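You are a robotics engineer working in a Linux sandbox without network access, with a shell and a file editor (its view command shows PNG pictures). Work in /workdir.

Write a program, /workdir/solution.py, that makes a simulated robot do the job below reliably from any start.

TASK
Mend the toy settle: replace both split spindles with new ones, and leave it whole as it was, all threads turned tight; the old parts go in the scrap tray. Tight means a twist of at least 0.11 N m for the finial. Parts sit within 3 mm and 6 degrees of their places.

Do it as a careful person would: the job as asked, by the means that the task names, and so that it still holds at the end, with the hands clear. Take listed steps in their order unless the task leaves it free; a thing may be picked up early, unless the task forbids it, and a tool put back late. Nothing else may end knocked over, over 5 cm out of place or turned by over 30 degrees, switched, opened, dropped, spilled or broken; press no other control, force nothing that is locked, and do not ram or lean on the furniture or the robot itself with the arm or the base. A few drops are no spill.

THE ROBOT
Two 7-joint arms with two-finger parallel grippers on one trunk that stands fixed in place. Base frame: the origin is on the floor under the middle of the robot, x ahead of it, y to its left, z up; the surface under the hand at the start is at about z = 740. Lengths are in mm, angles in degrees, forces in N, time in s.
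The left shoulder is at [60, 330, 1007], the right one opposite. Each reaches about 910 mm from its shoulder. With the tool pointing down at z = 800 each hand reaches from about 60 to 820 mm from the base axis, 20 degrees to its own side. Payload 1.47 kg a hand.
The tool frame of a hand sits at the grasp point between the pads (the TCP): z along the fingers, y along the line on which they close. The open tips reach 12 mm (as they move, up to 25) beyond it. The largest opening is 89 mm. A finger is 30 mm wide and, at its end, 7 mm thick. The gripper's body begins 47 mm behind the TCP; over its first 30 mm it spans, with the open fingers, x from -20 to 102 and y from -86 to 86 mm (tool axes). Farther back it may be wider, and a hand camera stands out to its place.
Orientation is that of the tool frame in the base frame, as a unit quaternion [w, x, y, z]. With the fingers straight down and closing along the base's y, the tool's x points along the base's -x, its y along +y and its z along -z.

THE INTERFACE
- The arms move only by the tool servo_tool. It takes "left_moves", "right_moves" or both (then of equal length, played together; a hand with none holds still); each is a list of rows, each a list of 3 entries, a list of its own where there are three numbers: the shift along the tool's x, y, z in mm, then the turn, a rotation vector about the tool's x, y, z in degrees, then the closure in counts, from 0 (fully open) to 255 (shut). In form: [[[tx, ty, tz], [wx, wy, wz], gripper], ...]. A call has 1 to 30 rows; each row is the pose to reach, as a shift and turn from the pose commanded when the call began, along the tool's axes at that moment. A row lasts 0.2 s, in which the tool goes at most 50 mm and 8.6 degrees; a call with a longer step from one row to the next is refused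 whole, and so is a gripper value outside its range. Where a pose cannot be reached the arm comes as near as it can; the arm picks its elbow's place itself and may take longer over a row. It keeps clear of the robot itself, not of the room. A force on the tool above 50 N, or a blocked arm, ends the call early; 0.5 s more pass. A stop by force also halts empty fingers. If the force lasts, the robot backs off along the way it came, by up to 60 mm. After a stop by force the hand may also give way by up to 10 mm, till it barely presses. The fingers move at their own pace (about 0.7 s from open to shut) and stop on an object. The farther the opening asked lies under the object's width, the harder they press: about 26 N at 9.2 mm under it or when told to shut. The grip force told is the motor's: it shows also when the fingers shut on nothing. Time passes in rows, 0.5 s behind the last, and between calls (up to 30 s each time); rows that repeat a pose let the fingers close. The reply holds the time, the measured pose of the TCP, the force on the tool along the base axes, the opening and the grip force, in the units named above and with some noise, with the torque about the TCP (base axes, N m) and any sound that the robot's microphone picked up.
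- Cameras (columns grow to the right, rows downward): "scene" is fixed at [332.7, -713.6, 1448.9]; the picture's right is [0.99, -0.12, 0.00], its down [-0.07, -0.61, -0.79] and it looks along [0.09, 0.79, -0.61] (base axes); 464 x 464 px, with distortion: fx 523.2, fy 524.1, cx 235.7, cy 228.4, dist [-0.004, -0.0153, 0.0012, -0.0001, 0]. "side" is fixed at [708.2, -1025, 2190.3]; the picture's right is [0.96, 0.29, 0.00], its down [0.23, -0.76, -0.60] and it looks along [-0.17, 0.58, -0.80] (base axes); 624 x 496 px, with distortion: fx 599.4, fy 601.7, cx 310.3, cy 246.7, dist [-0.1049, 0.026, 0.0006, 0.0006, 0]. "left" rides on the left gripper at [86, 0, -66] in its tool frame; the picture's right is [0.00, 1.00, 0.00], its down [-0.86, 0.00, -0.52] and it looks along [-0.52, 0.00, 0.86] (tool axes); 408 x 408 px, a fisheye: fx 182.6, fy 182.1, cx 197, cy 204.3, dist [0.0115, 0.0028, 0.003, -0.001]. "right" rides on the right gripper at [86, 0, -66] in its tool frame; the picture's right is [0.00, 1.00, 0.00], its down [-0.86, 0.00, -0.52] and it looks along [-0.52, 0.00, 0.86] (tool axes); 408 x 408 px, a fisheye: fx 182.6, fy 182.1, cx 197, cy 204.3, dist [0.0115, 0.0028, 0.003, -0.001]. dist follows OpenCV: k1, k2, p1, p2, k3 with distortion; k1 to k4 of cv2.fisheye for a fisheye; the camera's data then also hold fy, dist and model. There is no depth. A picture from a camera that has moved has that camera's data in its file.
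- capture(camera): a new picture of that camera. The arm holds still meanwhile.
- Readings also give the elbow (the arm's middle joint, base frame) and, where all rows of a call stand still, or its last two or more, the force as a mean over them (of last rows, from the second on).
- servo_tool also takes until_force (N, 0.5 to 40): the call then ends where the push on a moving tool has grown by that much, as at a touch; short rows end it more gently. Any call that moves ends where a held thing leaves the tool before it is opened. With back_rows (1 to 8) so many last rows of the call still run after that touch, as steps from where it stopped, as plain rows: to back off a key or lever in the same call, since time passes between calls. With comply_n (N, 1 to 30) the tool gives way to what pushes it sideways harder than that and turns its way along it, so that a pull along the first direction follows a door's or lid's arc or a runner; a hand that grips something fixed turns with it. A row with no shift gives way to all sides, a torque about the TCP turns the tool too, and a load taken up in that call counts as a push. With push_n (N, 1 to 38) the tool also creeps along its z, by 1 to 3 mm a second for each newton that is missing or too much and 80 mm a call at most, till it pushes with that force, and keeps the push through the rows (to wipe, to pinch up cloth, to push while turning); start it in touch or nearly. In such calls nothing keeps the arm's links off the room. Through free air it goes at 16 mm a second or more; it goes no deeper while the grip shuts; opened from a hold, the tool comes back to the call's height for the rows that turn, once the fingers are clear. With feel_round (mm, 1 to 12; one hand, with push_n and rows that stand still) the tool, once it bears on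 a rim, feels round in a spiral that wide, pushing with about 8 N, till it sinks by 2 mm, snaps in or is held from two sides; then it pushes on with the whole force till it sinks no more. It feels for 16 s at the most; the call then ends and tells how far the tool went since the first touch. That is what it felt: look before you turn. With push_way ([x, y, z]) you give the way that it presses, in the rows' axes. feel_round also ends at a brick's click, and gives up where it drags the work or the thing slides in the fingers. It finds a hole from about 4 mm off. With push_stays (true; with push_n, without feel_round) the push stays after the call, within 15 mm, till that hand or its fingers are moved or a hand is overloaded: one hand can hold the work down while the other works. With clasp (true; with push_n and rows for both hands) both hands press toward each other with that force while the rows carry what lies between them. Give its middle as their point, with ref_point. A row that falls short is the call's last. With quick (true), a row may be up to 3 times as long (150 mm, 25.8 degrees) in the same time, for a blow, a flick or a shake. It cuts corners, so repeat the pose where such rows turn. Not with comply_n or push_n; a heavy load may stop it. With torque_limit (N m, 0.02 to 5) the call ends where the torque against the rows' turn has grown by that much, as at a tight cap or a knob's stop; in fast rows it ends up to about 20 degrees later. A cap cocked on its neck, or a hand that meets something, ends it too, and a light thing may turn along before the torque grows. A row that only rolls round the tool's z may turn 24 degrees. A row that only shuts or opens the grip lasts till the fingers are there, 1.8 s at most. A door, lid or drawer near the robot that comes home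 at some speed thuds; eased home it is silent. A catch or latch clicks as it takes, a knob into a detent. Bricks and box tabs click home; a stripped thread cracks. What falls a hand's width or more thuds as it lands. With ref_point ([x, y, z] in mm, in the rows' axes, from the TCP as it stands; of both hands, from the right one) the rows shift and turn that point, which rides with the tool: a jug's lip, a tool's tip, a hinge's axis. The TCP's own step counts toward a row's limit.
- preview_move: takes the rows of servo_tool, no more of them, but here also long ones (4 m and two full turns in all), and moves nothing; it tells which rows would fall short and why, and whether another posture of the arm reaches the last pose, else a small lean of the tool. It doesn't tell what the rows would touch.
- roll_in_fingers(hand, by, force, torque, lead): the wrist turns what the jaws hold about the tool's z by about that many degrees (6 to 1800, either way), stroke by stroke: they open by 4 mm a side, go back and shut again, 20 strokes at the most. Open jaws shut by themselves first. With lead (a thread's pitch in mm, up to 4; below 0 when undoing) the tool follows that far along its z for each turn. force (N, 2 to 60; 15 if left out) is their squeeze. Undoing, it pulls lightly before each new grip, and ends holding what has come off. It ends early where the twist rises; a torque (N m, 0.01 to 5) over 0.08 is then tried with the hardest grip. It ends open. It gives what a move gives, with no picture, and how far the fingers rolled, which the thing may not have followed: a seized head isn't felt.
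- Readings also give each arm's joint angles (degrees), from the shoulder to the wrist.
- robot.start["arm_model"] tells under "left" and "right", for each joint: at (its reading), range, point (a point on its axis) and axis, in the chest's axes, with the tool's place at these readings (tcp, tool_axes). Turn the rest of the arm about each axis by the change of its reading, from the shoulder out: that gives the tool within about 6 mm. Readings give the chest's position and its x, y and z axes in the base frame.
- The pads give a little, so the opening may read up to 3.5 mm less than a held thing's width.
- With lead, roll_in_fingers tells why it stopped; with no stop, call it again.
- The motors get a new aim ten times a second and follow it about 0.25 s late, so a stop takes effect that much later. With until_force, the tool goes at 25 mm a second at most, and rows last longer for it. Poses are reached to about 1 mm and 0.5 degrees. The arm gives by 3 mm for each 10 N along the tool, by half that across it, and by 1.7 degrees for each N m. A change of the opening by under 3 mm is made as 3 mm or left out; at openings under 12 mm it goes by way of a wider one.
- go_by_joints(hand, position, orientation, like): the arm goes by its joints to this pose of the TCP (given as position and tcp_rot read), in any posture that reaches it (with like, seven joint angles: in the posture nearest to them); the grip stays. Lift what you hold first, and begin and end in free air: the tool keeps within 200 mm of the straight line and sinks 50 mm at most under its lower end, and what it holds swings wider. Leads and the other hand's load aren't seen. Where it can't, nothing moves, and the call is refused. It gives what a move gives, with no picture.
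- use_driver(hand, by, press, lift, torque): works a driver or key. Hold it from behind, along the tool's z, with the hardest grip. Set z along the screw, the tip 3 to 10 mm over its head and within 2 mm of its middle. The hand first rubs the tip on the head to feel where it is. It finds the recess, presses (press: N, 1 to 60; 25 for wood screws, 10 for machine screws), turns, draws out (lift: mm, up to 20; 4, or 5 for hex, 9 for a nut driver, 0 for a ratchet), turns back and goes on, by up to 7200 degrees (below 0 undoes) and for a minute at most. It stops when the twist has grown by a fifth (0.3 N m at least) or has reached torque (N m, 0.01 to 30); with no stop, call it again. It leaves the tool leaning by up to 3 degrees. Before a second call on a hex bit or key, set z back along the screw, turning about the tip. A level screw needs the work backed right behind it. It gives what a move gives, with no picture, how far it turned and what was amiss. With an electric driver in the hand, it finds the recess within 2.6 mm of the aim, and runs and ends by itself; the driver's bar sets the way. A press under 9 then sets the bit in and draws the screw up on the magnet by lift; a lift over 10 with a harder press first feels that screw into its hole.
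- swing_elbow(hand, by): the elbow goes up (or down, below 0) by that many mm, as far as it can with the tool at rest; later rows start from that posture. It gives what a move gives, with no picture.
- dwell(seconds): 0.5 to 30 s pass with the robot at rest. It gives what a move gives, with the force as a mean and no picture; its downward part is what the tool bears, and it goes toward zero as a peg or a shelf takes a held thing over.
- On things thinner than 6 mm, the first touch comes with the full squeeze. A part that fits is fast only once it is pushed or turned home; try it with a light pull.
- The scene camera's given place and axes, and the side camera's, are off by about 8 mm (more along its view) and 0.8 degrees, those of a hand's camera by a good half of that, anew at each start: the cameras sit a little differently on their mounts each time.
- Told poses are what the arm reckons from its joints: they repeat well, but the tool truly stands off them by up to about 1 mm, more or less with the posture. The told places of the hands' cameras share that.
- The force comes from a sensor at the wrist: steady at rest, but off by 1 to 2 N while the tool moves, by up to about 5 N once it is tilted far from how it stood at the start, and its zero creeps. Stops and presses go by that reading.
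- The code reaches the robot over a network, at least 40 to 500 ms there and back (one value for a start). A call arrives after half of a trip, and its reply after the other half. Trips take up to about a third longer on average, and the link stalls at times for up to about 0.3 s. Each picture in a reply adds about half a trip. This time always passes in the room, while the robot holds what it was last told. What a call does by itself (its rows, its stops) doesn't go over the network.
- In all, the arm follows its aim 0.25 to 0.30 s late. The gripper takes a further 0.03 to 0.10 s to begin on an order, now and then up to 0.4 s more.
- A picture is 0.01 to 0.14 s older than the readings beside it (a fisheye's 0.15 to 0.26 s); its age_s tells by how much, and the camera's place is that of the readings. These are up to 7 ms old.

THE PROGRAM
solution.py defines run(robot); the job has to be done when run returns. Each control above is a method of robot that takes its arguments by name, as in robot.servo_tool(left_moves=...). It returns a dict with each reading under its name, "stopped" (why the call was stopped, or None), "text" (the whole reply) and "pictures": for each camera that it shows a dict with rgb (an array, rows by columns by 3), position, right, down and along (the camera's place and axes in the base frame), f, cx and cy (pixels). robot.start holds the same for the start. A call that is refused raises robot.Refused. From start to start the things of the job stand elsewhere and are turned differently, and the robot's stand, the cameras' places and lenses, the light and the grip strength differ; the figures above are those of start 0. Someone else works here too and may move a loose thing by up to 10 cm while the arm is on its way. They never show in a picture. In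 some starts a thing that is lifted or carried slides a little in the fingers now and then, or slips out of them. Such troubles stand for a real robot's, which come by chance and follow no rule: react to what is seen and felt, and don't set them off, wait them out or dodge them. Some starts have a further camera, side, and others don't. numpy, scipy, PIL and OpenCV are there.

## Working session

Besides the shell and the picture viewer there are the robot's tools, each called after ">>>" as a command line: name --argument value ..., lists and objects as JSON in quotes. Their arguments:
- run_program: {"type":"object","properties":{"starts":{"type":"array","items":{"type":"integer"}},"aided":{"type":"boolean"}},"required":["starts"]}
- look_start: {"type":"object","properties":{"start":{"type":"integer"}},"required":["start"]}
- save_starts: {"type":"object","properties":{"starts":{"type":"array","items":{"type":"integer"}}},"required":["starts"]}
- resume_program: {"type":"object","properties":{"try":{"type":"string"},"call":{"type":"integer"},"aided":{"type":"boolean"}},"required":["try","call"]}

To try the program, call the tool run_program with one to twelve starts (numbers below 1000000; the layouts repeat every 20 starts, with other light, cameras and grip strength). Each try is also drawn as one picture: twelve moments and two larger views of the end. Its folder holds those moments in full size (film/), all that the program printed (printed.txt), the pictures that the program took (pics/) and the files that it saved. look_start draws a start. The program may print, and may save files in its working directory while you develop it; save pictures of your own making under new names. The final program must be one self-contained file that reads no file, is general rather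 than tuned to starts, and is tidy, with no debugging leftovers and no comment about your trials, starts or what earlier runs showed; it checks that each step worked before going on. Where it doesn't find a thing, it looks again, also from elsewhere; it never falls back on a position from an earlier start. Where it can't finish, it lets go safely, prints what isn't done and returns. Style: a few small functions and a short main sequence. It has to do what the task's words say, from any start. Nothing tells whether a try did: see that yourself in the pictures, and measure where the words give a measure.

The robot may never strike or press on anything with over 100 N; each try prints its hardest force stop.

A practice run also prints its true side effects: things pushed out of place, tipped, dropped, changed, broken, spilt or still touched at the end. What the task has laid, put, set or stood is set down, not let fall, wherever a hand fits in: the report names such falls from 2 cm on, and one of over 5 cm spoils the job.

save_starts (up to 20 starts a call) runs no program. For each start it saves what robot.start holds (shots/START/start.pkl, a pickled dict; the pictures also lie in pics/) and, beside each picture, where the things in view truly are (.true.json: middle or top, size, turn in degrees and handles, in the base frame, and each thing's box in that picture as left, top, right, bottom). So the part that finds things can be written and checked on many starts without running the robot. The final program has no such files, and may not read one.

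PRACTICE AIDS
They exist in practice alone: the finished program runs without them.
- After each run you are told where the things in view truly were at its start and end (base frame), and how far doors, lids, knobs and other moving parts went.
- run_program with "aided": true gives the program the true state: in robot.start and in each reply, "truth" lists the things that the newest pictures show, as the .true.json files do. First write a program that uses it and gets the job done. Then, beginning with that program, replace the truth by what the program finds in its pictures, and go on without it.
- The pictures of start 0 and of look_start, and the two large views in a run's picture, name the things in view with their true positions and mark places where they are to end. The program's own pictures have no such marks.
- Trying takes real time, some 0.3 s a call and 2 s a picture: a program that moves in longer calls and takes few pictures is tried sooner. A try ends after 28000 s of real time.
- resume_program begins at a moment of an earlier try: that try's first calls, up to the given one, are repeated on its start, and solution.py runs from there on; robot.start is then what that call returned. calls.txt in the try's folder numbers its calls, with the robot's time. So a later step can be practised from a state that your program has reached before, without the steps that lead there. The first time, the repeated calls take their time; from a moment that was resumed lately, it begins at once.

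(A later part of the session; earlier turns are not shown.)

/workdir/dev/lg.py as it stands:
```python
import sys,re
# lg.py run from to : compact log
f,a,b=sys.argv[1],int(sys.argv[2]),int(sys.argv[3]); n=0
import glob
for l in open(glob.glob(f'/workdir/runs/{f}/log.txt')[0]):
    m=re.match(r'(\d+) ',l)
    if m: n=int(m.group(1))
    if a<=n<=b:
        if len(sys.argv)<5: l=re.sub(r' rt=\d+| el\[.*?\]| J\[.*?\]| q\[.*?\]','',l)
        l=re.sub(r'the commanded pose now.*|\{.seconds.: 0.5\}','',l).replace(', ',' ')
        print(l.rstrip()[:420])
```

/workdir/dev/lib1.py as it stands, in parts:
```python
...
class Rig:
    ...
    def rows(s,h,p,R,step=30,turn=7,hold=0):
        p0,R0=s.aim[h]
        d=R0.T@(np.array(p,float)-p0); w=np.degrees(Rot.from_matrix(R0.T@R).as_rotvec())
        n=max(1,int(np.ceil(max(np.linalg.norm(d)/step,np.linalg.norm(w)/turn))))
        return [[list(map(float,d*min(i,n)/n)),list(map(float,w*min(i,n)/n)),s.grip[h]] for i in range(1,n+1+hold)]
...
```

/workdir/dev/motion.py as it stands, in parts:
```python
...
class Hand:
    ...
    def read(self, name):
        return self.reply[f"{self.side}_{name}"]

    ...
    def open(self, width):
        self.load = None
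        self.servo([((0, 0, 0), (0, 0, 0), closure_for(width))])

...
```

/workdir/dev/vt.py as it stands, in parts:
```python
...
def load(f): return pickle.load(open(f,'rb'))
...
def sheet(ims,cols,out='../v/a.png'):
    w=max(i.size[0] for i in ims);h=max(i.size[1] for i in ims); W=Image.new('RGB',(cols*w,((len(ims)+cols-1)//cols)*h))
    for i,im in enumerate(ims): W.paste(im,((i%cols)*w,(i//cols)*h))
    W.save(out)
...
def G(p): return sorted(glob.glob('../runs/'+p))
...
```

```bash
cd /workdir; python3 dev/held.py '019*'; grep -n "toy se" runs/019_start28/log.txt | sed 's/.*\(toy se[^;]*\).*/\1/' | uniq -c | head -30; grep -n "fit seen_in SE" runs/019_start28/log.txt | head -60
```

```text
019_start19/log.txt
   NOTE 233 heard: thud | stopped in row 3 (left hand): the held thing left the tool; the commanded pose is now the measured one
   !!! TROUBLE ('a part slipped out of the left hand',) in go.servo.check_load
019_start21/log.txt
019_start26/log.txt
   SLIDE 373 627.5 finial dist 13.5 -> 16.3 tilt 0 -> 0 [ -0.2   0.1 -16.3]
019_start27/log.txt
   NOTE 411 the left upper arm leant on something, up to 40 N | stops so far: 1 | stopped in row 4 (left hand): the arm was blocked (upper arm on something outside); the commanded pose is now the measured one
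   !!! TROUBLE ('the left hand was stopped on its way: stopped in row 4 (left hand): the arm was blocked (upper arm on something outside); the commanded pose is now the measured one',) in stand_by.travel
   NOTE 412 the left upper arm leant on something, up to 13 N | stops so far: 1
   NOTE 413 the left upper arm leant on something, up to 9 N | stops so far: 1
   NOTE 415 the left upper arm leant on something, up to 9 N | stops so far: 1
019_start28/log.txt
019_start29/log.txt
   SLIDE 137 257.1 crest dist 13.7 -> 19.1 tilt 0 -> 0 [  0.    0.6 -19.1]
019_start30/log.txt
019_start31/log.txt
019_start32/log.txt
019_start33/log.txt
019_start34/log.txt
   NOTE 138 heard: thud | stopped in row 14 (left hand): the held thing left the tool; the commanded pose is now the measured one
   !!! TROUBLE ('a part slipped out of the left hand',) in go.servo.check_load
019_start8/log.txt
   SLIDE 290 478.5 crest dist 14.4 -> 17.5 tilt 0 -> 0 [  0.4  -0.1 -17.5]
      1 toy se [510, 40, 841] -90 0
      1 toy se [510, 40, 842] -90 0
      1 toy se [510, 40, 841] -90 0
      1 toy se [510, 40, 842] -90 0
      1 toy se [510, 40, 841] -90 0
      1 toy se [511, 40, 842] -90 0
      1 toy se [510, 40, 841] -90 0
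      1 toy se [510, 40, 842] -90 0
      1 toy se [510, 40, 841] -90 0
      1 toy se [510, 40, 842] -90 0
      1 toy se [510, 40, 841] -90 0
      1 toy se [510, 40, 842] -90 0
      1 toy se [511, 39, 842] -90 0
      1 toy se [510, 39, 842] -90 0
      1 toy se [510, 39, 841] -90 0
      1 toy se [510, 40, 841] -90 0
      1 toy se [511, 41, 841] -90 0
      1 toy se [511, 40, 841] -90 0
      1 toy se [511, 41, 842] -90 0
      1 toy se [511, 41, 841] -90 0
      1 toy se [512, 40, 842] -90 0
      1 toy se [512, 40, 841] -90 0
      1 toy se [512, 39, 841] -90 0
      1 toy se [512, 40, 841] -89 0
      1 toy se [512, 39, 842] -89 0
      1 toy se [512, 41, 843] -89 1
      1 toy se [513, 41, 842] -89 0
      1 toy se [513, 42, 841] -89 0
      1 toy se [512, 38, 842] -89 0
      1 toy se [512, 38, 841] -89 0
4:      fit seen_in SETTLE [509.3, 34.5, 740.5] [0.0, 0.0, 0.3] 0.74
5:      fit seen_in SETTLE [509.2, 34.5, 740.5] [0.0, 0.0, 0.3] 0.74
6:      fit seen_in SETTLE [509.3, 34.5, 740.5] [0.0, 0.0, 0.3] 0.74
68:      fit seen_in SETTLE [510.5, 40.4, 740.0] [0.0, 0.0, 0.1] 0.73
122:      fit seen_in SETTLE [510.6, 40.6, 740.0] [0.0, 0.0, 0.0] 0.63
123:      fit seen_in SETTLE [510.6, 40.6, 740.0] [0.0, 0.0, 0.0] 0.63
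124:      fit seen_in SETTLE [510.6, 40.6, 740.0] [0.0, 0.0, 0.0] 0.63
125:      fit seen_in SETTLE [680.1, 167.4, 740.0] [0.0, 0.0, 0.2] 0.21
126:      fit seen_in SETTLE [510.6, 40.6, 740.0] [0.0, 0.0, 0.0] 0.63
142:      fit seen_in SETTLE [511.0, 40.3, 740.0] [0.0, 0.0, 0.3] 0.71
143:      fit seen_in SETTLE [586.2, -119.1, 740.0] [0.0, 0.0, -7.2] 0.20
195:      fit seen_in SETTLE [512.6, 38.8, 740.0] [0.0, 0.0, 0.7] 0.64
196:      fit seen_in SETTLE [512.6, 38.8, 740.0] [0.0, -0.0, 0.7] 0.64
197:      fit seen_in SETTLE [512.6, 38.8, 740.0] [0.0, -0.0, 0.7] 0.64
198:      fit seen_in SETTLE [512.6, 38.8, 740.0] [0.0, -0.0, 0.7] 0.64
215:      fit seen_in SETTLE [512.5, 38.6, 740.0] [0.0, 0.0, 0.6] 0.58
216:      fit seen_in SETTLE [512.5, 38.6, 740.0] [-0.0, -0.0, 0.6] 0.58
217:      fit seen_in SETTLE [512.8, 8.9, 740.0] [0.0, -0.0, 0.5] 0.38
218:      fit seen_in SETTLE [512.5, 38.7, 740.0] [0.0, -0.0, 0.6] 0.50
219:      fit seen_in SETTLE [512.9, -1.7, 740.0] [0.0, -0.0, 0.4] 0.29
254:      fit seen_in SEAT [511.7, 39.0, 740.0] [0.0, -0.0, 0.6] 0.85
255:      fit seen_in SEAT [511.7, 39.0, 740.0] [0.0, 0.0, 0.6] 0.85
256:      fit seen_in SEAT [484.9, 38.7, 740.0] [-0.0, 0.0, 0.6] 0.40
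299:      fit seen_in SEAT [511.4, 38.7, 740.0] [0.0, -0.0, 0.5] 0.87
300:      fit seen_in SEAT [511.4, 38.7, 740.0] [0.0, -0.0, 0.5] 0.87
301:      fit seen_in SEAT [511.8, -4.0, 740.0] [-0.0, -0.0, 0.5] 0.56
302:      fit seen_in SEAT [511.0, 80.5, 740.0] [0.0, -0.0, 0.5] 0.56
384:      fit seen_in SEAT [512.7, 38.9, 740.0] [0.0, -0.0, 0.7] 0.72
385:      fit seen_in SEAT [512.7, 38.9, 740.0] [0.0, 0.0, 0.7] 0.72
386:      fit seen_in SEAT [513.2, 0.1, 740.0] [0.0, 0.0, 0.8] 0.42
387:      fit seen_in SEAT [512.7, 39.2, 740.0] [-0.0, 0.0, 0.7] 0.56
442:      fit seen_in SEAT [512.7, 39.2, 740.0] [0.0, -0.0, 0.7] 0.77
443:      fit seen_in SEAT [512.7, 39.2, 740.0] [-0.0, 0.0, 0.7] 0.77
444:      fit seen_in SEAT [513.2, -3.8, 740.0] [0.0, 0.0, 0.7] 0.47
497:      fit seen_in SEAT [512.6, 39.4, 740.0] [0.0, -0.0, 0.6] 0.72
498:      fit seen_in SEAT [512.6, 39.4, 740.0] [-0.0, -0.0, 0.6] 0.72
524:      fit seen_in SETTLE [513.1, 39.4, 740.0] [0.0, 0.0, 0.7] 0.67
525:      fit seen_in SETTLE [513.1, 39.4, 740.0] [0.0, 0.0, 0.7] 0.66
526:      fit seen_in SETTLE [513.1, 39.4, 740.0] [0.0, 0.0, 0.7] 0.67
546:      fit seen_in SETTLE [512.9, 39.0, 740.0] [0.0, 0.0, 0.7] 0.54
547:      fit seen_in SETTLE [530.8, 38.9, 740.0] [-0.0, 0.0, -0.9] 0.24
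617:      fit seen_in SETTLE [547.1, 44.5, 740.0] [0.0, 0.0, -17.1] 0.69
618:      fit seen_in SETTLE [541.3, 26.1, 740.0] [0.0, 0.0, -17.1] 0.41
622:      fit seen_in SETTLE [547.0, 44.3, 740.0] [0.0, 0.0, -17.0] 0.70
623:      fit seen_in SETTLE [547.0, 44.3, 740.0] [0.0, -0.0, -17.0] 0.70
624:      fit seen_in SETTLE [547.0, 44.3, 740.0] [0.0, -0.0, -17.0] 0.70
625:      fit seen_in SETTLE [546.9, 44.3, 740.0] [0.0, 0.0, -17.0] 0.59
645:      fit seen_in SETTLE [547.0, 44.4, 740.0] [-0.0, -0.0, -16.9] 0.62
646:      fit seen_in SETTLE [547.0, 44.4, 740.0] [-0.0, -0.0, -16.9] 0.62
```

```bash
cd /workdir; sed -n 546,620p runs/019_start28/log.txt | sed 's/ rt=[0-9]*//; s/ el\[[^]]*\]//; s/ J\[[^]]*\]//; s/the commanded pose now.*//; s/, / /g' | cut -c1-260
```

```text
      fit seen_in SETTLE [512.9 39.0 740.0] [0.0 0.0 0.7] 0.54
      fit seen_in SETTLE [530.8 38.9 740.0] [-0.0 0.0 -0.9] 0.24
323 dwell {'seconds': 0.5} t=546.9 l [550.2 -68.1 1001.6] q[0.001 0.63 0.777 0.0] F[0.1 -0.1 0.1] T[0.0 0.01 0.01] w24.4/28.2 
324 servo {'until_force': 5} t=548.4 l [554.6 -67.1 986.5] q[0.001 0.63 0.777 -0.001] F[0.2 -0.2 0.2] T[0.01 0.02 0.01] w24.4/28.1 
      T finial [554 -67 973] 3 0
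325 servo {'until_force': 3.0} t=552.6 l [554.5 -67.4 972.2] q[0.001 0.63 0.777 -0.001] F[-0.1 0.1 0.8] T[0.01 0.01 0.01] w24.4/27.7 stopped in row 18 (left hand): the force on the tool changed by as much as was asked; 
      T finial [554 -67 959] 3 0
326 servo  t=553.9 l [554.3 -67.2 974.6] q[0.002 0.63 0.777 -0.001] F[0.1 -0.2 0.2] T[0.02 0.0 0.01] w24.4/28.0 
      T finial [554 -67 962] 3 0
327 servo  t=555.2 l [550.1 -68.3 975.6] q[0.001 0.63 0.777 0.0] F[0.0 -0.1 0.1] T[0.01 -0.01 0.01] w24.4/27.5 
      T finial [550 -68 962] 3 0
328 servo {'until_force': 3.0} t=557.9 l [550.3 -69.3 969.1] q[0.001 0.63 0.777 -0.001] F[0.3 -0.9 0.9] T[0.01 0.04 0.01] w24.4/28.1 stopped in row 10 (left hand): the force on the tool changed by as much as was asked; 
      T cream  [548 75 867] 61 0; finial [550 -69 956] 3 0
329 servo {'torque_limit': 0.08} t=561.7 l [550.3 -69.1 968.5] q[0.001 -0.002 1.0 -0.001] F[0.5 -1.8 -0.4] T[0.03 0.01 0.02] w24.4/28.0 
      T cream  [548 110 867] -89 0; cream  [548 75 867] 60 0; cream  [549 -34 867] 60 0; cream  [549 39 867] -89 0; crest  [549 39 928] -90 0; finial [481 130 844] 67 0; finial [549 -69 955] 81 0; toy se [513 38 841] -90 0
330 servo  t=563.0 l [551.0 -68.2 969.1] q[0.001 -0.003 1.0 -0.002] F[-0.3 0.6 -4.7] T[-0.11 -0.01 0.02] w24.4/27.6 
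      T cream  [548 111 868] -89 0; cream  [548 76 868] 60 0; cream  [549 -33 868] 60 0; cream  [549 4 868] -89 0; cream  [549 40 868] -89 0; crest  [549 40 929] -90 0; finial [481 131 844] 67 0; finial [550 -68 956] 82 0; toy se [513 39 842] -90 0
331 servo  t=564.3 l [549.6 -69.6 973.0] q[0.002 0.002 1.0 -0.002] F[0.1 0.2 -5.1] T[-0.24 0.01 0.01] w24.4/27.7 
      T cream  [549 -36 871] 60 1; cream  [549 0 871] -90 1; cream  [549 108 869] -90 1; cream  [549 36 870] -90 1; cream  [549 72 869] 60 1; crest  [549 38 931] -90 1; finial [482 128 844] 66 1; finial [549 -70 960] 81 1; toy se [513 36 844] -90 1
332 dwell {'seconds': 0.5} t=565.5 l [549.7 -69.5 973.2] q[0.002 0.002 1.0 -0.002] F[-0.1 0.3 -4.9] T[-0.28 -0.02 0.02] w24.4/27.8 
      T cream  [549 -36 872] 60 1; cream  [549 1 871] -90 1; cream  [549 73 869] 60 1
333 servo  t=566.8 l [550.2 -70.3 970.9] q[0.001 0.003 1.0 0.002] F[0.9 -2.4 -0.8] T[0.08 0.07 0.0] w24.4/27.8 
      T cream  [549 -36 870] 60 1; cream  [549 1 869] -90 1; cream  [549 108 868] -90 1; cream  [549 37 869] -90 1; cream  [549 73 868] 60 1; crest  [549 38 929] -90 1; finial [549 -71 958] 81 1; toy se [513 36 843] -90 1
334 servo  t=570.2 l [550.1 -69.8 971.3] q[0.002 0.63 0.777 0.001] F[-0.1 0.0 0.3] T[-0.02 -0.03 0.0] w38.0/0.1 
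      T cream  [549 -34 867] 60 0; cream  [549 110 867] -90 0; cream  [549 2 867] -90 0; cream  [549 38 867] -90 0; cream  [549 74 867] 60 0; crest  [549 38 928] -90 0; finial [482 130 844] 66 0; finial [549 -70 955] 81 0; toy se [513 38 841] -90 0
335 servo {'torque_limit': 0.08} t=574.1 l [549.9 -69.2 970.2] q[0.0 0.003 1.0 -0.001] F[0.1 -0.4 0.3] T[0.03 0.04 0.0] w24.8/28.7 
      T cream  [549 110 867] -89 0; cream  [549 39 867] -89 0; cream  [549 75 867] 60 0; cream  [550 -33 867] 60 0; cream  [550 3 867] -89 0; crest  [550 39 928] -90 0; finial [482 130 844] 67 0; finial [550 -69 954] 159 0; toy se [514 38 841] -90 0
336 servo  t=577.6 l [550.0 -70.1 970.2] q[0.001 0.629 0.777 -0.001] F[0.2 -0.5 0.2] T[0.06 0.03 0.01] w38.3/0.1 
337 servo {'torque_limit': 0.08} t=581.3 l [549.0 -70.4 969.4] q[0.001 0.004 1.0 -0.002] F[0.5 -2.3 0.3] T[0.08 0.02 0.01] w24.4/27.7 
      T cream  [548 -35 868] 59 0; cream  [549 1 868] -90 0; cream  [549 37 868] -90 0; cream  [549 73 868] 59 0; cream  [550 109 868] -90 0; crest  [549 37 928] -91 0; finial [483 130 844] 66 0; finial [548 -71 954] -123 0; toy se [513 37 842] -90 0
338 servo  t=585.0 l [549.7 -69.9 969.8] q[0.002 0.628 0.778 0.0] F[0.4 -0.1 0.2] T[0.01 0.05 0.01] w38.0/0.0 
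      T cream  [548 -35 867] 59 0; cream  [549 1 867] -90 0; cream  [549 37 867] -90 0; cream  [549 73 867] 59 0; cream  [550 109 867] -90 0; crest  [549 38 928] -91 0; toy se [513 37 841] -90 0
339 servo {'torque_limit': 0.08} t=588.6 l [549.9 -69.0 968.6] q[-0.002 0.001 1.0 0.0] F[-1.1 0.7 0.6] T[0.04 0.06 -0.01] w24.8/27.9 
      T cream  [550 -33 868] 60 0; cream  [550 110 868] -90 0; cream  [550 3 868] -90 0; cream  [550 39 868] -90 0; cream  [550 75 868] 60 0; crest  [550 39 928] -90 0; finial [483 131 844] 66 0; finial [550 -69 953] -45 0; toy se [514 39 842] -90 0
340 servo  t=592.1 l [550.2 -69.3 969.4] q[0.003 0.629 0.778 0.0] F[0.2 -0.1 0.5] T[0.01 0.02 0.0] w38.3/0.1 
      T cream  [550 -33 867] 60 0; cream  [550 110 867] -90 0; cream  [550 3 867] -90 0; cream  [550 39 867] -90 0; cream  [550 75 867] 60 0; toy se [514 39 841] -90 0
341 servo {'torque_limit': 0.08} t=595.6 l [549.9 -70.2 967.5] q[0.001 0.004 1.0 0.001] F[0.7 -0.4 0.2] T[0.04 0.03 0.02] w24.4/28.4 
      T cream  [549 -34 867] 59 0; cream  [550 2 867] -90 0; cream  [550 38 867] -90 0; cream  [550 74 867] 59 0; cream  [551 109 867] -90 0; crest  [550 38 928] -91 0; finial [484 130 844] 66 0; finial [549 -70 952] 32 0; toy se [514 38 841] -91 0
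342 servo  t=599.1 l [549.6 -69.0 967.9] q[0.002 0.63 0.777 0.001] F[0.2 -0.1 0.3] T[0.01 0.02 0.01] w38.0/0.2 
343 servo {'torque_limit': 0.08} t=603.8 l [550.0 -69.3 967.1] q[0.0 0.002 1.0 0.0] F[-0.3 0.1 0.4] T[0.01 0.02 0.0] w24.8/27.9 
      T cream  [550 -34 867] 59 0; cream  [550 3 867] -90 0; cream  [550 39 867] -90 0; cream  [551 110 867] -90 0; cream  [551 75 867] 59 0; crest  [550 39 928] -90 0; finial [484 131 844] 66 0; finial [550 -70 951] 110 0; toy se [515 39 841] -90 0
344 servo  t=607.3 l [549.7 -69.8 967.5] q[0.002 0.63 0.777 0.0] F[0.5 -0.1 0.4] T[0.02 0.06 0.0] w38.3/0.1 
345 servo {'torque_limit': 0.08} t=610.8 l [550.0 -69.8 966.7] q[0.0 0.002 1.0 0.002] F[0.2 -0.3 0.3] T[0.03 0.04 -0.01] w24.4/27.9 
      T cream  [549 -34 867] 59 0; cream  [550 2 867] -90 0; cream  [550 38 867] -90 0; cream  [550 74 867] 59 0; crest  [550 38 928] -91 0; finial [549 -70 950] -172 0; toy se [514 38 841] -91 0
346 servo  t=614.3 l [549.6 -69.3 966.0] q[0.001 0.629 0.777 0.001] F[0.1 -0.2 -0.3] T[0.03 0.01 0.01] w38.0/0.1 
347 servo {'torque_limit': 0.08} t=617.7 l [549.6 -69.3 965.6] q[-0.001 0.711 -0.703 0.0] F[-0.5 1.5 0.5] T[0.02 0.04 -0.09] w24.4/28.5 stopped in row 11 (left hand): the torque grew by the amount asked; the commanded pose is now the measured one
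      T finial [549 -70 950] -9 0
348 servo  t=619.8 l [549.1 -70.2 965.7] q[0.002 0.983 0.183 0.0] F[0.2 -0.3 0.2] T[0.04 0.02 0.01] w38.0/0.1 
349 servo  t=621.3 l [549.1 -70.1 965.7] q[0.002 0.983 0.182 0.0] F[1.1 -1.2 0.3] T[0.06 0.02 -0.03] w24.4/28.0 
      T cream  [550 -34 867] 59 0; cream  [551 74 867] 59 0; finial [484 130 844] 66 0
350 servo  t=622.2 l [548.9 -70.1 965.7] q[0.001 0.99 0.141 0.0] F[0.0 -0.7 0.3] T[-0.04 0.03 0.15] w24.4/28.2 
      T cream  [549 -34 867] 59 0; finial [485 131 844] 66 0; finial [549 -70 950] -14 0
351 servo  t=623.1 l [549.3 -69.8 965.7] q[0.001 0.995 0.096 -0.001] F[-0.9 1.0 0.8] T[0.13 0.03 0.17] w24.4/27.7 
      T cream  [551 -34 868] 56 0; cream  [553 2 868] -93 0; cream  [555 38 868] -93 0; cream  [557 74 868] 57 0; cream  [559 110 868] -93 0; crest  [555 38 928] -93 0; finial [494 134 844] 63 0; finial [549 -70 950] -19 0; toy se [519 40 842] -93 0
352 servo  t=624.0 l [549.2 -69.3 965.6] q[0.001 0.999 0.052 -0.001] F[-1.1 1.6 1.0] T[-0.09 0.1 0.09] w24.4/28.1 
      T cream  [553 -34 867] 53 0; cream  [557 2 867] -96 0; cream  [561 38 867] -96 0; cream  [565 74 868] 54 0; cream  [569 109 868] -96 0; crest  [561 38 928] -96 0; finial [505 136 844] 60 0; finial [549 -70 950] -24 0; toy se [525 42 842] -96 0
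353 servo  t=624.8 l [549.4 -69.0 965.6] q[0.001 1.0 0.011 0.002] F[-0.8 1.1 0.2] T[0.2 0.06 0.1] w24.4/28.0 
      T cream  [555 -34 868] 51 0; cream  [561 2 868] -99 0; cream  [566 37 868] -99 0; cream  [572 73 868] 51 0; cream  [577 108 868] -99 0; crest  [566 38 928] -99 0; finial [515 139 844] 57 0; finial [550 -69 950] -28 0; toy se [531 43 842] -99 0
354 servo  t=625.7 l [549.2 -69.8 965.6] q[0.001 0.999 -0.036 0.002] F[-0.1 0.7 0.3] T[-0.08 0.05 0.16] w24.4/28.1 
      T cream  [557 -35 867] 47 0; cream  [566 0 867] -103 0; cream  [574 35 867] -103 0; cream  [582 70 867] 47 0; cream  [590 105 867] -103 0; crest  [573 35 928] -103 0; finial [530 140 844] 53 0; finial [549 -70 950] -33 0; toy se [539 43 841] -103 0
355 servo  t=626.7 l [549.1 -69.5 965.6] q[0.001 0.997 -0.077 0.003] F[0.3 -1.0 0.3] T[-0.05 0.04 0.25] w24.4/27.9 
      T cream  [560 -36 867] 43 0; cream  [570 -1 867] -107 0; cream  [581 34 867] -107 0; cream  [591 68 867] 43 0; cream  [602 102 867] -107 0; crest  [580 34 928] -107 0; finial [544 141 844] 49 0; finial [549 -70 950] -38 0; toy se [546 44 841] -107 0
356 servo  t=627.8 l [550.0 -69.8 965.4] q[0.001 0.997 -0.081 0.002] F[0.3 -0.1 0.1] T[0.01 0.04 0.01] w45.2/0.2 
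      T cream  [581 33 867] -107 0
357 servo  t=629.5 l [549.4 -69.7 1008.2] q[0.0 0.997 -0.081 0.003] F[0.3 -0.3 0.2] T[0.03 0.04 0.02] w45.2/0.1 
358 servo  t=631.2 l [549.6 -69.8 1009.6] q[0.001 0.997 -0.081 0.002] F[0.2 -0.2 0.1] T[0.02 0.02 0.01] w45.2/0.0 
359 servo  t=633.5 l [549.5 -70.2 1009.7] q[0.001 -0.004 1.0 0.0] F[0.1 0.3 0.0] T[-0.03 0.02 0.01] w45.2/0.0 
360 servo  t=636.0 l [479.0 130.0 1005.7] q[0.001 -0.006 1.0 0.0] F[0.3 -0.2 0.2] T[0.03 0.03 0.01] w45.2/0.0 
      T spindl [590 270 753] -90 0
361 dwell {'seconds': 0.5} t=637.1 l [479.1 130.0 1005.9] q[0.001 -0.007 1.0 0.0] F[0.2 -0.2 0.3] T[0.02 0.03 0.01] w45.2/0.0 
362 capture left snap_056_put_on_finial.hover.find
      fit seen_in SETTLE [547.1 44.5 740.0] [0.0 0.0 -17.1] 0.69
      fit seen_in SETTLE [541.3 26.1 740.0] [0.0 0.0 -17.1] 0.41
363 servo  t=639.7 l [541.7 142.6 1005.7] q[-0.003 0.147 0.989 0.0] F[0.3 -0.1 0.1] T[0.02 0.04 0.02] w45.2/0.0 
364 dwell {'seconds': 0.5} t=640.8 l [541.6 142.5 1005.6] q[-0.003 0.147 0.989 0.0] F[0.3 -0.2 0.2] T[0.03 0.05 0.02] w45.2/0.1 
```

```bash
cd /workdir; cat > dev/tq.py <<'E'
import sys,re,glob,numpy as np
from scipy.spatial.transform import Rotation as R
for f in sorted(glob.glob(f'/workdir/runs/{sys.argv[1]}/log.txt')):
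    on=False; out=''; sy=None; fy=None
    for l in open(f):
        m=re.match(r'(\d+) (\w+) (.*?) t=([\d.]+) rt=\d+ l \[(.*?)\] q\[(.*?)\] F\[(.*?)\] T\[(.*?)\] w([\d.]+)',l)
        if m:
            q=eval(m[6]); M=R.from_quat([*q[1:],q[0]]).as_matrix(); yaw=np.degrees(np.arctan2(M[1,0],M[0,0])); T=eval(m[8]); w=float(m[9]); pos=eval(m[5])
            if 'torque grew' in l: on=True; out=f'{f[14:25]} {m[1]} stop T{T[2]} |'; y0=None
            elif on:
                if w>44: on=False; print(out)
                else:
                    if y0 is None: y0=yaw
                    out+=f' {(y0-yaw+180)%360-180:.0f}:{T[2]}'
        elif l.startswith('      T') and on:
            s=re.search(r'toy se \[.*?\] (-?\d+)',l)
            fi=[x for x in re.findall(r'finial \[(.*?)\] (-?\d+)',l) if np.hypot(*(np.array(eval(x[0]))-pos)[:2])<8]
            out+='('+(f's{s[1]} ' if s else '')+(f'f{fi[0][1]}' if fi else '')+')' if s or fi else ''
E
python3 dev/tq.py '019*'; python3 dev/tq.py '018*'; cat runs/019_start8/printed.txt
```

```text
019_start21 346 stop T-0.05 |(f4) 0:0.02 0:0.01(s-91 ) 5:0.12(f-1) 10:0.16(f-6) 15:0.16(f-11) 20:0.26(f-15)
019_start21 397 stop T-0.04 |(f3) 0:0.02 0:0.01(s-91 ) 5:0.1(f-1) 10:0.17(f-7) 15:0.06(f-11) 20:0.24(f-16)
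019_start26 351 stop T-0.06 |(s-91 f-5) 0:0.0 0:0.01 5:0.08(f-10) 10:0.09(f-15) 15:0.2(f-20)
019_start26 401 stop T-0.04 |(f-11) 0:0.0 0:-0.06 5:0.06(f-16) 10:0.13(f-21) 15:0.26(f-26)
019_start27 351 stop T-0.03 |(f5) 0:0.0 0:0.02 5:0.09(f0) 10:0.11(f-5) 15:0.19(f-10)
019_start27 401 stop T-0.07 |(s-90 f4) 0:0.0(s-90 f5) 0:0.02(s-90 f5) 5:0.1(f0) 10:0.12(f-5) 15:0.22(s-90 f-10)
019_start28 347 stop T-0.09 |(f-9) 0:0.01 0:-0.03 5:0.15(f-14) 10:0.17(s-93 f-19) 15:0.09(s-96 f-24) 20:0.1(s-99 f-28) 25:0.16(s-103 f-33) 30:0.25(s-107 f-38)
019_start28 402 stop T-0.04 |(s-107 f-4) 0:0.0 0:0.02(s-107 ) 5:0.06(f-9) 10:0.1(f-14) 15:0.16(f-19) 20:0.21(f-23)
019_start29 347 stop T-0.05 |(f5) 0:0.0 0:-0.02 5:0.07(f0) 10:0.12(f-5) 15:0.14(f-10) 20:0.21(f-15)
019_start29 399 stop T-0.06 |(s-90 f6) 0:0.0(s-90 ) 0:0.03 5:-0.01(f1) 10:0.09(f-4) 15:0.13(f-9) 20:0.15(f-13) 25:0.15(s-91 f-18) 30:0.16 35:0.19
019_start30 347 stop T-0.07 |(f-2) 0:0.01 0:0.06 5:0.13(f-4) 10:0.18(f-7)
019_start30 422 stop T-0.02 |(s-90 f5) 0:0.02(s-90 ) -0:0.01(f5) 5:0.1(f0) 10:0.14(f-5) 15:0.14(f-9) 20:0.19(f-13)
019_start31 361 stop T-0.05 |(f-6) 0:0.0 0:-0.01(s-90 ) 5:0.02(f-11) 10:0.06(f-16) 15:0.06(f-21) 20:0.06(f-26) 25:0.17(f-31)
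019_start31 414 stop T-0.05 |(f11) 0:-0.01 0:-0.02(f11) 5:0.02(f6) 10:0.02(f1) 15:0.09(f-4) 20:0.12(f-7) 25:0.15(f-10) 30:0.2(f-14)
019_start32 353 stop T-0.04 |(f1) 0:-0.01 0:0.01 5:0.08(f-4) 10:0.13(f-9) 15:0.2(f-13)
019_start32 404 stop T-0.08 |(s-90 f1) 0:-0.02(s-90 ) 0:-0.02(f1) 5:0.12(f-3) 10:0.12(f-8) 15:0.22(f-13)
019_start33 351 stop T-0.06 |(f-5) 0:0.02 -0:0.06 5:0.19(f-10)
019_start33 400 stop T-0.07 |(s-91 f-2) 0:0.04 0:0.05 5:0.17(f-7) 10:0.13(f-12) 15:0.24(f-17)
019_start8/ 348 stop T-0.06 |(f131) 0:0.0 0:0.0 5:0.05(f126) 10:0.09(f121) 15:0.13(f116) 20:0.24(f111)
019_start8/ 399 stop T-0.01 |(s-90 f10) 0:-0.01 0:0.02(s-91 ) 5:0.08(f5) 10:0.06(f0) 15:0.13(f-5) 20:0.15(f-10) 25:0.2(f-15)
018_start0/ 350 stop T0.02 |(f3) 0:0.02 0:0.02 5:0.1(f-1) 10:0.16(f-6) 15:0.22(f-11)
018_start0/ 427 stop T-0.01 |(f2) 0:0.02 0:0.06(s-90 f2) 5:0.13(f-3) 10:0.17(f-8) 15:0.22(f-12)
018_start1/ 349 stop T-0.06 |(f5) 0:0.01 0:0.02 5:0.11(f0) 10:0.2(f-5)
018_start1/ 398 stop T-0.05 |(s-90 f2) 0:0.01(s-90 f2) 0:0.04(f2) 5:0.1(f-3) 10:0.18(f-8)
018_start10 348 stop T-0.08 |(s-91 f8) 0:0.0 0:0.0 5:0.12(f3) 9:0.17(f-1)
018_start10 399 stop T-0.04 |(f3) 0:-0.01 0:-0.02 5:0.07(f-2) 10:0.18(f-7)
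018_start18 346 stop T0.0 |(f8) 0:0.01 0:0.01 5:0.07(f3) 10:0.11(f-2) 15:0.17(f-7) 20:0.14(f-12) 25:0.21(f-16)
018_start18 398 stop T-0.04 |(f4) 0:0.01 0:0.06 5:0.08(f-1) 10:0.09(f-5) 15:0.14(f-9) 20:0.15(f-12) 25:0.17(f-15) 29:0.26(f-18)
018_start23 347 stop T0.01 |(s-90 f6) 0:0.03 0:0.02 5:0.11(f1) 10:0.14(f-4) 15:0.13(f-9) 20:0.2(f-13)
018_start23 399 stop T-0.04 |(f5) 0:0.02 0:0.02(s-91 ) 5:0.08(f0) 10:0.19(f-5)
018_start24 344 stop T-0.05 |(f0) 0:0.0 0:0.01(f0) 5:0.08(f-5) 10:0.17(f-10)
018_start24 394 stop T-0.04 |(s-92 f6) 0:0.0 0:-0.02 5:0.05(f1) 10:0.08(f-4) 15:0.17(f-9)
018_start25 349 stop T-0.04 |(s-90 f24) 0:0.0 0:0.03(f24) 5:0.05(f19) 10:0.08(f14) 15:0.13(f9) 20:0.17(f4)
018_start25 401 stop T-0.01 |(s-90 f10) 0:0.0(s-90 ) 0:0.02 5:0.08(f5) 10:0.07(f0) 15:0.12(f-5) 20:0.21(f-10)
turned 2394.9223775747496
turned 2161.828025750799
done
t 715.4 calls 411 real 1058
```

```bash
cd /workdir; for d in runs/01[3-9]*; do [ -f $d/log.txt ] || continue; n=$(grep -c . $d/log.txt); last=$(grep -E '^[0-9]+ ' $d/log.txt | tail -1 | cut -d' ' -f1); s=$(grep -m1 'left the tool' $d/log.txt | sed 's/ rt=[0-9]*//; s/ q\[.*J\[[^]]*\]//; s/head pan.*\] | //' | cut -c1-150); echo "${d#runs/} $last $s"; done | awk '{ if (NF>2) print; else c=c" "$1":"$2 } END {print c}'
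```

```text
018_start19 297 292 servo  t=418.4 l [252.6, -71.0, 911.4] stopped in row 4 (left hand): the held thing left the tool; the commanded pose is now the measured one
018_start21 297 292 servo  t=549.0 l [289.3, 38.9, 1005.0] heard: thud | stopped in row 3 (left hand): the held thing left the tool; the commanded pose is now the mea
018_start26 299 294 servo  t=436.7 l [379.5, 87.8, 1005.7] heard: thud | stopped in row 3 (left hand): the held thing left the tool; the commanded pose is now the mea
018_start29 167 162 servo  t=286.5 r [460.3, -176.0, 1029.6] heard: thud | stopped in row 8 (right hand): the held thing left the tool; the commanded pose is now the 
018_start8 293 288 servo  t=433.4 l [390.4, 40.1, 1005.3] heard: thud | stopped in row 3 (left hand): the held thing left the tool; the commanded pose is now the mea
019_start19 239 233 servo  t=378.0 l [447.8, -31.4, 1030.0] heard: thud | stopped in row 3 (left hand): the held thing left the tool; the commanded pose is now the me
019_start34 144 138 servo  t=255.1 l [270.3, -59.7, 983.5] heard: thud | stopped in row 14 (left hand): the held thing left the tool; the commanded pose is now the me
 013_start4:15 014_start4:45 015_start10:288 015_start11:398 015_start12:402 015_start13:403 015_start14:402 015_start15:307 015_start16:408 015_start17:409 015_start6:311 015_start7:401 015_start8:184 015_start9:303 016_start0:285 016_start1:151 016_start10:151 016_start18:142 016_start19:150 016_start22:460 016_start23:142 016_start24:68 016_start25:151 016_start26:280 016_start29:280 016_start8:325 017_start15:25 018_start0:437 018_start1:407 018_start10:408 018_start18:411 018_start23:409 018_start24:405 018_start25:413 019_start21:408 019_start26:411 019_start27:417 019_start28:413 019_start29:414 019_start30:433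 019_start31:427 019_start32:414 019_start33:411 019_start8:411
```

```bash
cd /workdir; python3 dev/lg.py 019_start34 135 146; python3 dev/lg.py 019_start19 228 240; ls runs/019_start34/*.pkl | tail -4; ls runs/019_start19/*.pkl | tail -4
```

```text
135 capture left snap_019_attempt.take_off_rail
      fit confirm SETTLE [410.6 38.7 740.0] [-0.0 -0.0 0.4] 0.58
136 servo  t=249.3 l [447.0 38.6 941.9] F[-0.1 -0.1 -0.1] T[-0.1 -0.04 0.03] w24.1/22.1
      T crest  [447 39 928] -90 0
137 servo {'until_force': 5} t=251.8 l [446.6 38.6 983.8] F[-0.1 0.3 -1.5] T[-0.05 0.01 0.01] w24.1/22.0
      T cream  [446 39 867] -90 0; crest  [446 39 970] -90 0; finial [378 130 844] 72 0; toy se [410 38 841] -90 0
138 servo  t=255.1 l [270.3 -59.7 983.5] F[0.1 0.2 -0.3] T[-0.03 0.03 0.0] w0.0/12.8 heard: thud | stopped in row 14 (left hand): the held thing left the tool; the commanded pose is now the measured one
      T crest  [316 -49 760] -79 63
!!! TROUBLE ('a part slipped out of the left hand',) in go.servo.check_load
139 dwell {'seconds': 3} t=258.8 l [270.3 -59.7 983.5] F[0.1 0.2 -0.1] T[-0.03 0.03 0.0] w0.0/12.7
      T crest  [319 -48 752] -79 90
140 dwell  t=259.9 l [270.3 -59.7 983.5] F[0.2 0.1 -0.2] T[-0.02 0.03 0.01] w0.0/13.5
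141 capture left snap_020_
142 dwell  t=261.3 l [270.3 -59.7 983.5] F[0.1 0.1 -0.2] T[-0.02 0.03 0.01] w0.0/12.8
143 capture right snap_021_
144 capture scene snap_022_
228 servo  t=365.8 l [516.0 292.5 1054.7] F[-0.4 0.1 0.1] T[0.0 -0.05 0.0] w14.9/23.0
      T cream  [516 293 1020] -83 0
229 servo  t=370.2 l [516.6 292.7 1054.7] F[-0.5 -0.2 0.0] T[0.03 -0.07 0.02] w14.9/22.9
      T cream  [516 292 1020] 59 0
230 servo  t=375.6 l [425.5 -32.8 1055.6] F[-0.6 0.1 0.3] T[0.0 -0.09 0.01] w14.9/22.5
      T cream  [425 -33 1021] 59 0
231 dwell  t=376.6 l [425.5 -32.7 1055.8] F[-0.5 0.4 0.1] T[-0.03 -0.06 0.01] w14.9/23.2
232 capture left snap_035_fit_spindle.hover.find
      fit seen_in SEAT [411.2 39.8 740.0] [0.0 -0.0 0.7] 0.71
      fit seen_in SEAT [411.2 39.8 740.0] [0.0 0.0 0.7] 0.71
      fit seen_in SEAT [411.6 -2.0 740.0] [0.0 0.0 0.7] 0.43
      fit seen_in SEAT [411.2 39.8 740.0] [-0.0 0.0 0.7] 0.55
      fit seen_in SEAT [411.6 -2.1 740.0] [0.0 0.0 0.7] 0.43
233 servo  t=378.0 l [447.8 -31.4 1030.0] F[-0.8 0.0 0.1] T[0.01 -0.12 0.02] w0.0/19.0 heard: thud | stopped in row 3 (left hand): the held thing left the tool; the commanded pose is now the measured one
      T cream  [515 -21 806] 129 124
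!!! TROUBLE ('a part slipped out of the left hand',) in go.servo.check_load
234 dwell {'seconds': 3} t=381.5 l [447.8 -31.4 1030.1] F[-0.6 0.0 0.2] T[0.01 -0.07 0.01] w0.0/18.7
      T cream  [555 -32 748] 111 90; finial [379 -52 844] 102 0
235 dwell  t=382.6 l [447.8 -31.4 1030.1] F[-0.7 0.1 0.3] T[0.0 -0.08 0.01] w0.0/19.2
236 capture left snap_036_
237 dwell  t=383.7 l [447.8 -31.4 1030.1] F[-0.5 0.1 0.2] T[0.01 -0.06 0.01] w0.0/18.7
238 capture right snap_037_
239 capture scene snap_038_
runs/019_start34/snap_019_attempt.take_off_rail.pkl
runs/019_start34/snap_020_.pkl
runs/019_start34/snap_021_.pkl
runs/019_start34/snap_022_.pkl
runs/019_start19/snap_035_fit_spindle.hover.find.pkl
runs/019_start19/snap_036_.pkl
runs/019_start19/snap_037_.pkl
runs/019_start19/snap_038_.pkl
```

```bash
cd /workdir/dev; cat > t20.py <<'E'
exec(open('vt.py').read())
ims=[]
for p in ['019_start34/snap_020_*','019_start19/snap_036_*','018_start29/snap_*_.pkl','018_start21/snap_*_.pkl']:
    for f in G(p)[:2]:
        d=load(f)
        if p.startswith('018_start29') and d['cam']!='right': continue
        if p.startswith('018_start21') and d['cam']!='left': continue
        im=Image.fromarray(d['pic']['rgb']).resize((612,612),Image.BICUBIC); ImageDraw.Draw(im).text((3,3),f[-34:],fill=(255,255,0)); ims.append(im)
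sheet(ims,2)
E
python3 t20.py
```

```text
(no output)
```

View /workdir/v/a.png

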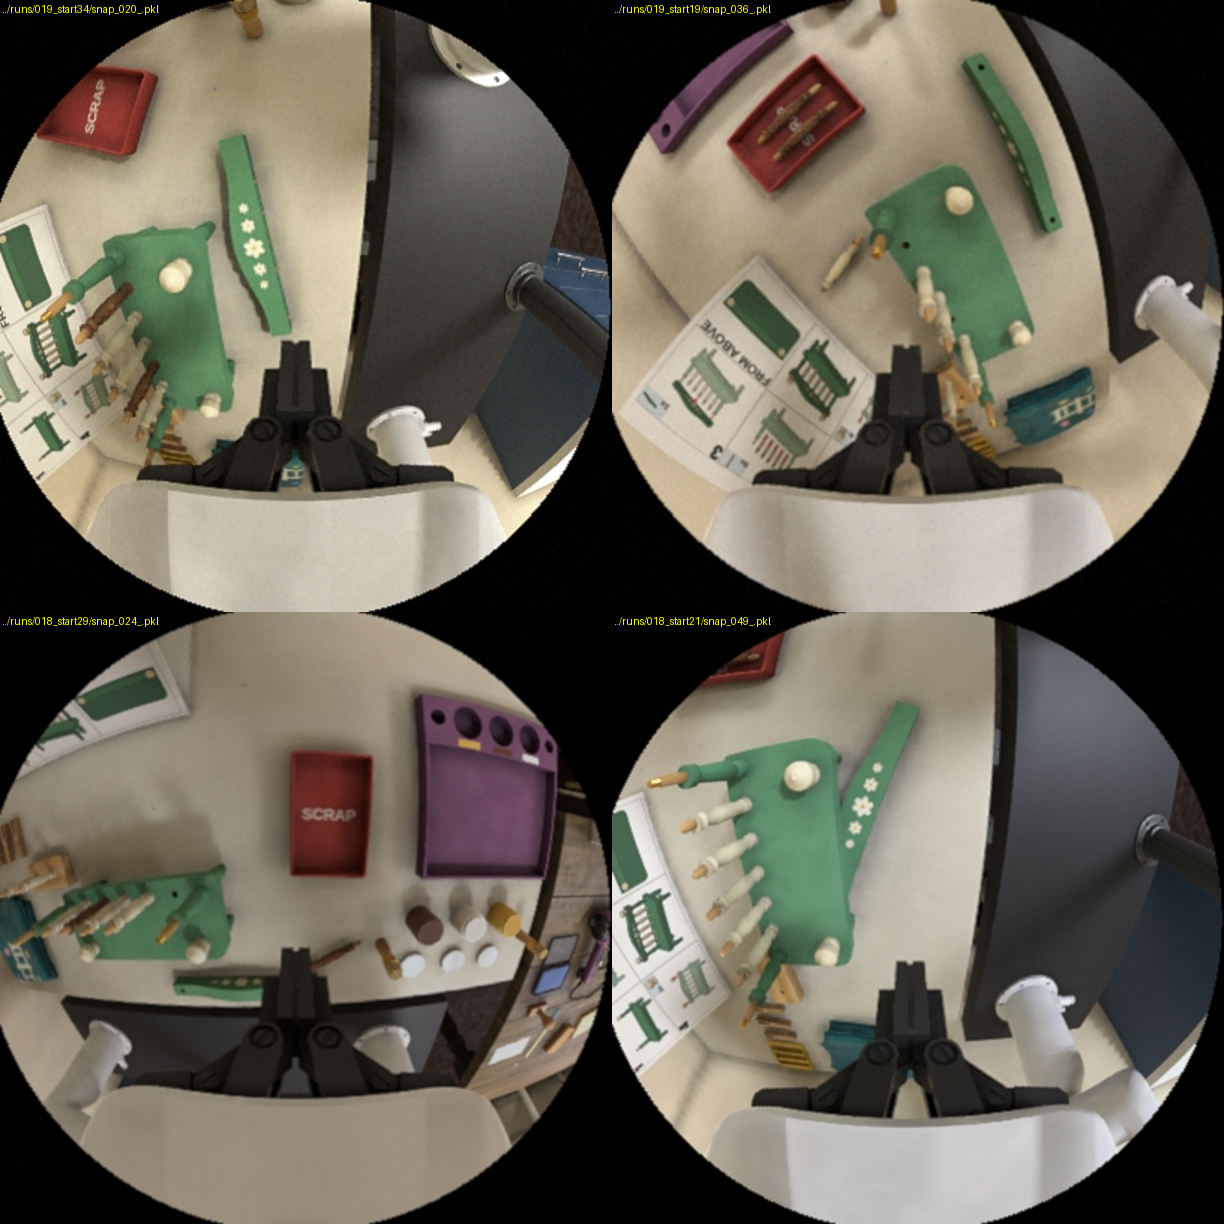

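```bash
cd /workdir; cat > dev/elb.py <<'E'
import sys,re,glob,numpy as np
for f in sorted(glob.glob(f'/workdir/runs/{sys.argv[1]}/log.txt')):
    sy=None; rows=[]
    for l in open(f):
        m=re.match(r'(\d+) (\w+) (.*?) t=([\d.]+) rt=\d+ l \[(.*?)\] q.* el\[(.*?)\] J\[(.*?)\]',l)
        if m: rows.append((int(m[1]),m[2],eval(m[5]),eval(m[6]),eval(m[7])))
        s=re.search(r'toy se \[(.*?)\]',l)
        if s and sy is None: sy=eval(s[1])
    top=sorted(rows,key=lambda r:-r[3][1])[:int(sys.argv[2])]
    print(f[14:25],sy[:2],' | '.join('%d %s p%s el%d,%d J%s'%(r[0],r[1][:2],np.round(np.subtract(r[2],(*sy[:2],740))).astype(int).tolist(),r[3][1]-sy[1],r[3][2],np.round(r[4][:3]).astype(int).tolist()) for r in top).replace(', ',','))
E
python3 dev/elb.py '019*' 3; python3 dev/lg.py 019_start27 407 411 1 | cut -c1-260; cat dev/kin.py
```

```text
019_start19 (410, 40) 1 dw p[-51,116,409] el385,1289 J[69,-27,-27] | 3 se p[-50,117,409] el373,1291 J[62,-26,-22] | 4 se p[60,258,320] el364,1294 J[58,-20,-45]
019_start21 (410, 40) 1 dw p[-47,108,420] el364,1295 J[62,-24,-23] | 3 se p[-47,108,420] el355,1295 J[56,-23,-18] | 4 se p[59,259,319] el349,1299 J[49,-18,-38]
019_start26 (410, 90) 1 dw p[-79,120,446] el350,1279 J[58,-33,-21] | 3 se p[-79,120,446] el333,1283 J[50,-32,-16] | 4 se p[53,262,320] el313,1295 J[46,-21,-42]
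019_start27 (460, 40) 411 se p[51,203,320] el479,1162 J[-59,63,117] | 412 dw p[51,203,320] el479,1162 J[-59,63,117] | 413 dw p[51,203,320] el479,1162 J[-59,63,117]
019_start28 (510, 40) 1 dw p[-154,124,448] el374,1291 J[67,-25,-26] | 3 se p[-154,124,448] el364,1294 J[60,-24,-21] | 290 se p[-138,-2,250] el304,1303 J[74,-10,-29]
019_start29 (410, 40) 1 dw p[-51,116,406] el354,1294 J[49,-24,-14] | 292 se p[-139,0,250] el351,1296 J[62,-23,-7] | 293 dw p[-139,0,250] el351,1296 J[62,-23,-7]
019_start30 (410, 40) 4 se p[55,262,320] el347,1298 J[46,-18,-36] | 1 dw p[-50,115,474] el345,1299 J[59,-20,-21] | 3 se p[-50,114,474] el339,1300 J[53,-19,-16]
019_start31 (410, 140) 1 dw p[-106,107,439] el382,1234 J[82,-49,-29] | 4 se p[52,256,319] el382,1234 J[77,-44,-60] | 3 se p[-106,107,439] el360,1247 J[71,-45,-25]
019_start32 (410, 40) 1 dw p[-55,127,396] el399,1283 J[69,-30,-28] | 3 se p[-55,127,396] el385,1287 J[61,-29,-23] | 4 se p[61,251,320] el364,1294 J[59,-20,-45]
019_start33 (410, 140) 1 dw p[-59,162,422] el338,1257 J[58,-41,-30] | 3 se p[-59,161,422] el312,1268 J[49,-38,-25] | 4 se p[58,260,320] el280,1290 J[52,-23,-52]
019_start34 (410, 40) 1 dw p[-42,96,380] el358,1296 J[59,-23,-20] | 3 se p[-42,96,380] el350,1297 J[53,-22,-16] | 4 se p[56,260,320] el344,1298 J[45,-18,-35]
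019_start8/ (510, 40) 1 dw p[-168,151,431] el385,1286 J[56,-30,-19] | 3 se p[-168,151,431] el371,1288 J[49,-29,-15] | 290 se p[-140,0,250] el301,1304 J[66,-10,-22]
407 servo  t=725.0 rt=1014 l [498.3 147.6 963.3] q[0.0 0.981 0.196 0.003] F[0.1 0.4 0.2] T[-0.05 0.01 0.0] w45.1/0.0 el[164.2 403.8 1275.8] J[-59.9 23.6 91.4 115.3 -25.9 67.3 64.8]
      T crest  [496 38 928] -90 0
408 servo  t=726.2 rt=1015 l [497.6 147.6 1009.4] q[0.001 0.98 0.197 0.003] F[0.0 0.6 -0.1] T[-0.08 -0.01 0.01] w45.1/0.0 el[155.8 405.1 1279.0] J[-63.1 23.3 97.0 109.8 -24.3 74.3 64.0]
409 servo  t=727.3 rt=1016 l [498.2 147.8 1059.8] q[0.001 0.981 0.196 0.003] F[0.1 -0.1 -0.4] T[0.01 0.01 0.0] w45.1/0.0 el[150.8 398.2 1281.9] J[-63.6 21.9 99.5 102.3 -22.0 81.8 62.4]
410 servo  t=729.5 rt=1018 l [498.0 147.9 1060.1] q[0.001 -0.257 0.966 -0.003] F[0.0 0.8 0.3] T[-0.11 0.0 0.01] w45.1/0.0 el[257.8 472.0 1178.0] J[-47.2 58.4 112.7 98.5 -54.2 103.9 -87.7]
411 servo  t=731.0 rt=1019 l [511.4 243.2 1060.5] q[-0.001 -0.26 0.966 0.0] F[0.0 0.5 0.2] T[-0.07 -0.03 0.01] w45.1/0.1 el[230.2 519.1 1162.1] J[-58.7 62.9 116.6 100.6 -56.6 107.9 -96.0] the left upper arm leant on something up to 40 N | stops so far: 1 | sto
!!! TROUBLE ('the left hand was stopped on its way: stopped in row 4 (left hand): the arm was blocked (upper arm on something outside); the commanded pose is now the measured one',) in stand_by.travel.go
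import numpy as np,pickle
from scipy.spatial.transform import Rotation as Rot
from scipy.optimize import least_squares
from lib1 import ori,rot
AM=pickle.load(open('../shots/0/start.pkl','rb'))['arm_model']
def fk(h,q):
    m=AM[h]; R=np.eye(3); t=np.zeros(3); pts=[]
    for i in range(7):
        p=R@np.array(m['point'][i])+t; a=R@np.array(m['axis'][i]); pts.append(p)
        Q=rot(a,q[i]-m['at'][i]); R=Q@R; t=Q@(t-p)+p
    o=np.array([0,0,1007])
    return R@np.array(m['tcp'])+t+o,R@np.array(m['tool_axes']).T,np.array(pts)+o
def ik(h,p,R,q0=None):
    q0=np.array(AM[h]['at'] if q0 is None else q0,float)
    def f(q):
        a,B,pts=fk(h,q)
        return np.r_[a-p,300*Rot.from_matrix(B.T@R).as_rotvec(),0.05*q[2]]
    q=least_squares(f,q0).x
    return q,np.linalg.norm(f(q)[:6]),fk(h,q)[2][3]
if __name__=='__main__':
    np.set_printoptions(precision=0,suppress=True)
    for h,p,y,pt in [('left',[446,148,966],0,0),('left',[446,248,966],0,0),('left',[446,40,940],90,0),('left',[270,40,772],90,0),('left',[370,140,772],90,0),('left',[546,40,940],90,0),
        ('left',[490,295,830],30,0),('left',[540,401,830],30,0),('left',[590,295,830],30,0),('left',[490,295,815],0,45),('left',[502,401,815],0,45),('left',[446,-32,880],0,45),('left',[546,-32,890],0,0),('left',[446,176,880],0,45),
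        ('right',[446,-32,880],0,45),('right',[446,176,880],0,45),('right',[496,176,880],0,45),('right',[546,76,880],0,45),('right',[517,-221,775],0,-45),('right',[674,-229,775],0,-45),('right',[674,-229,775],-180,45),('right',[606,-134,775],35,-45),
        ('right',[400,-130,900],70,20),('right',[400,-130,900],-90,-40),('right',[400,-130,900],-290,20),('right',[446,-68,966],0,0),('right',[446,32,966],0,0)]:
        q0=np.array(AM[h]['at']);q0[6]+=y*(1 if h=='left' else -1)
        q,e,el=ik(h,np.array(p),ori(y,pt),q0)
        print(h,p,y,pt,q,round(e,1),el)
```

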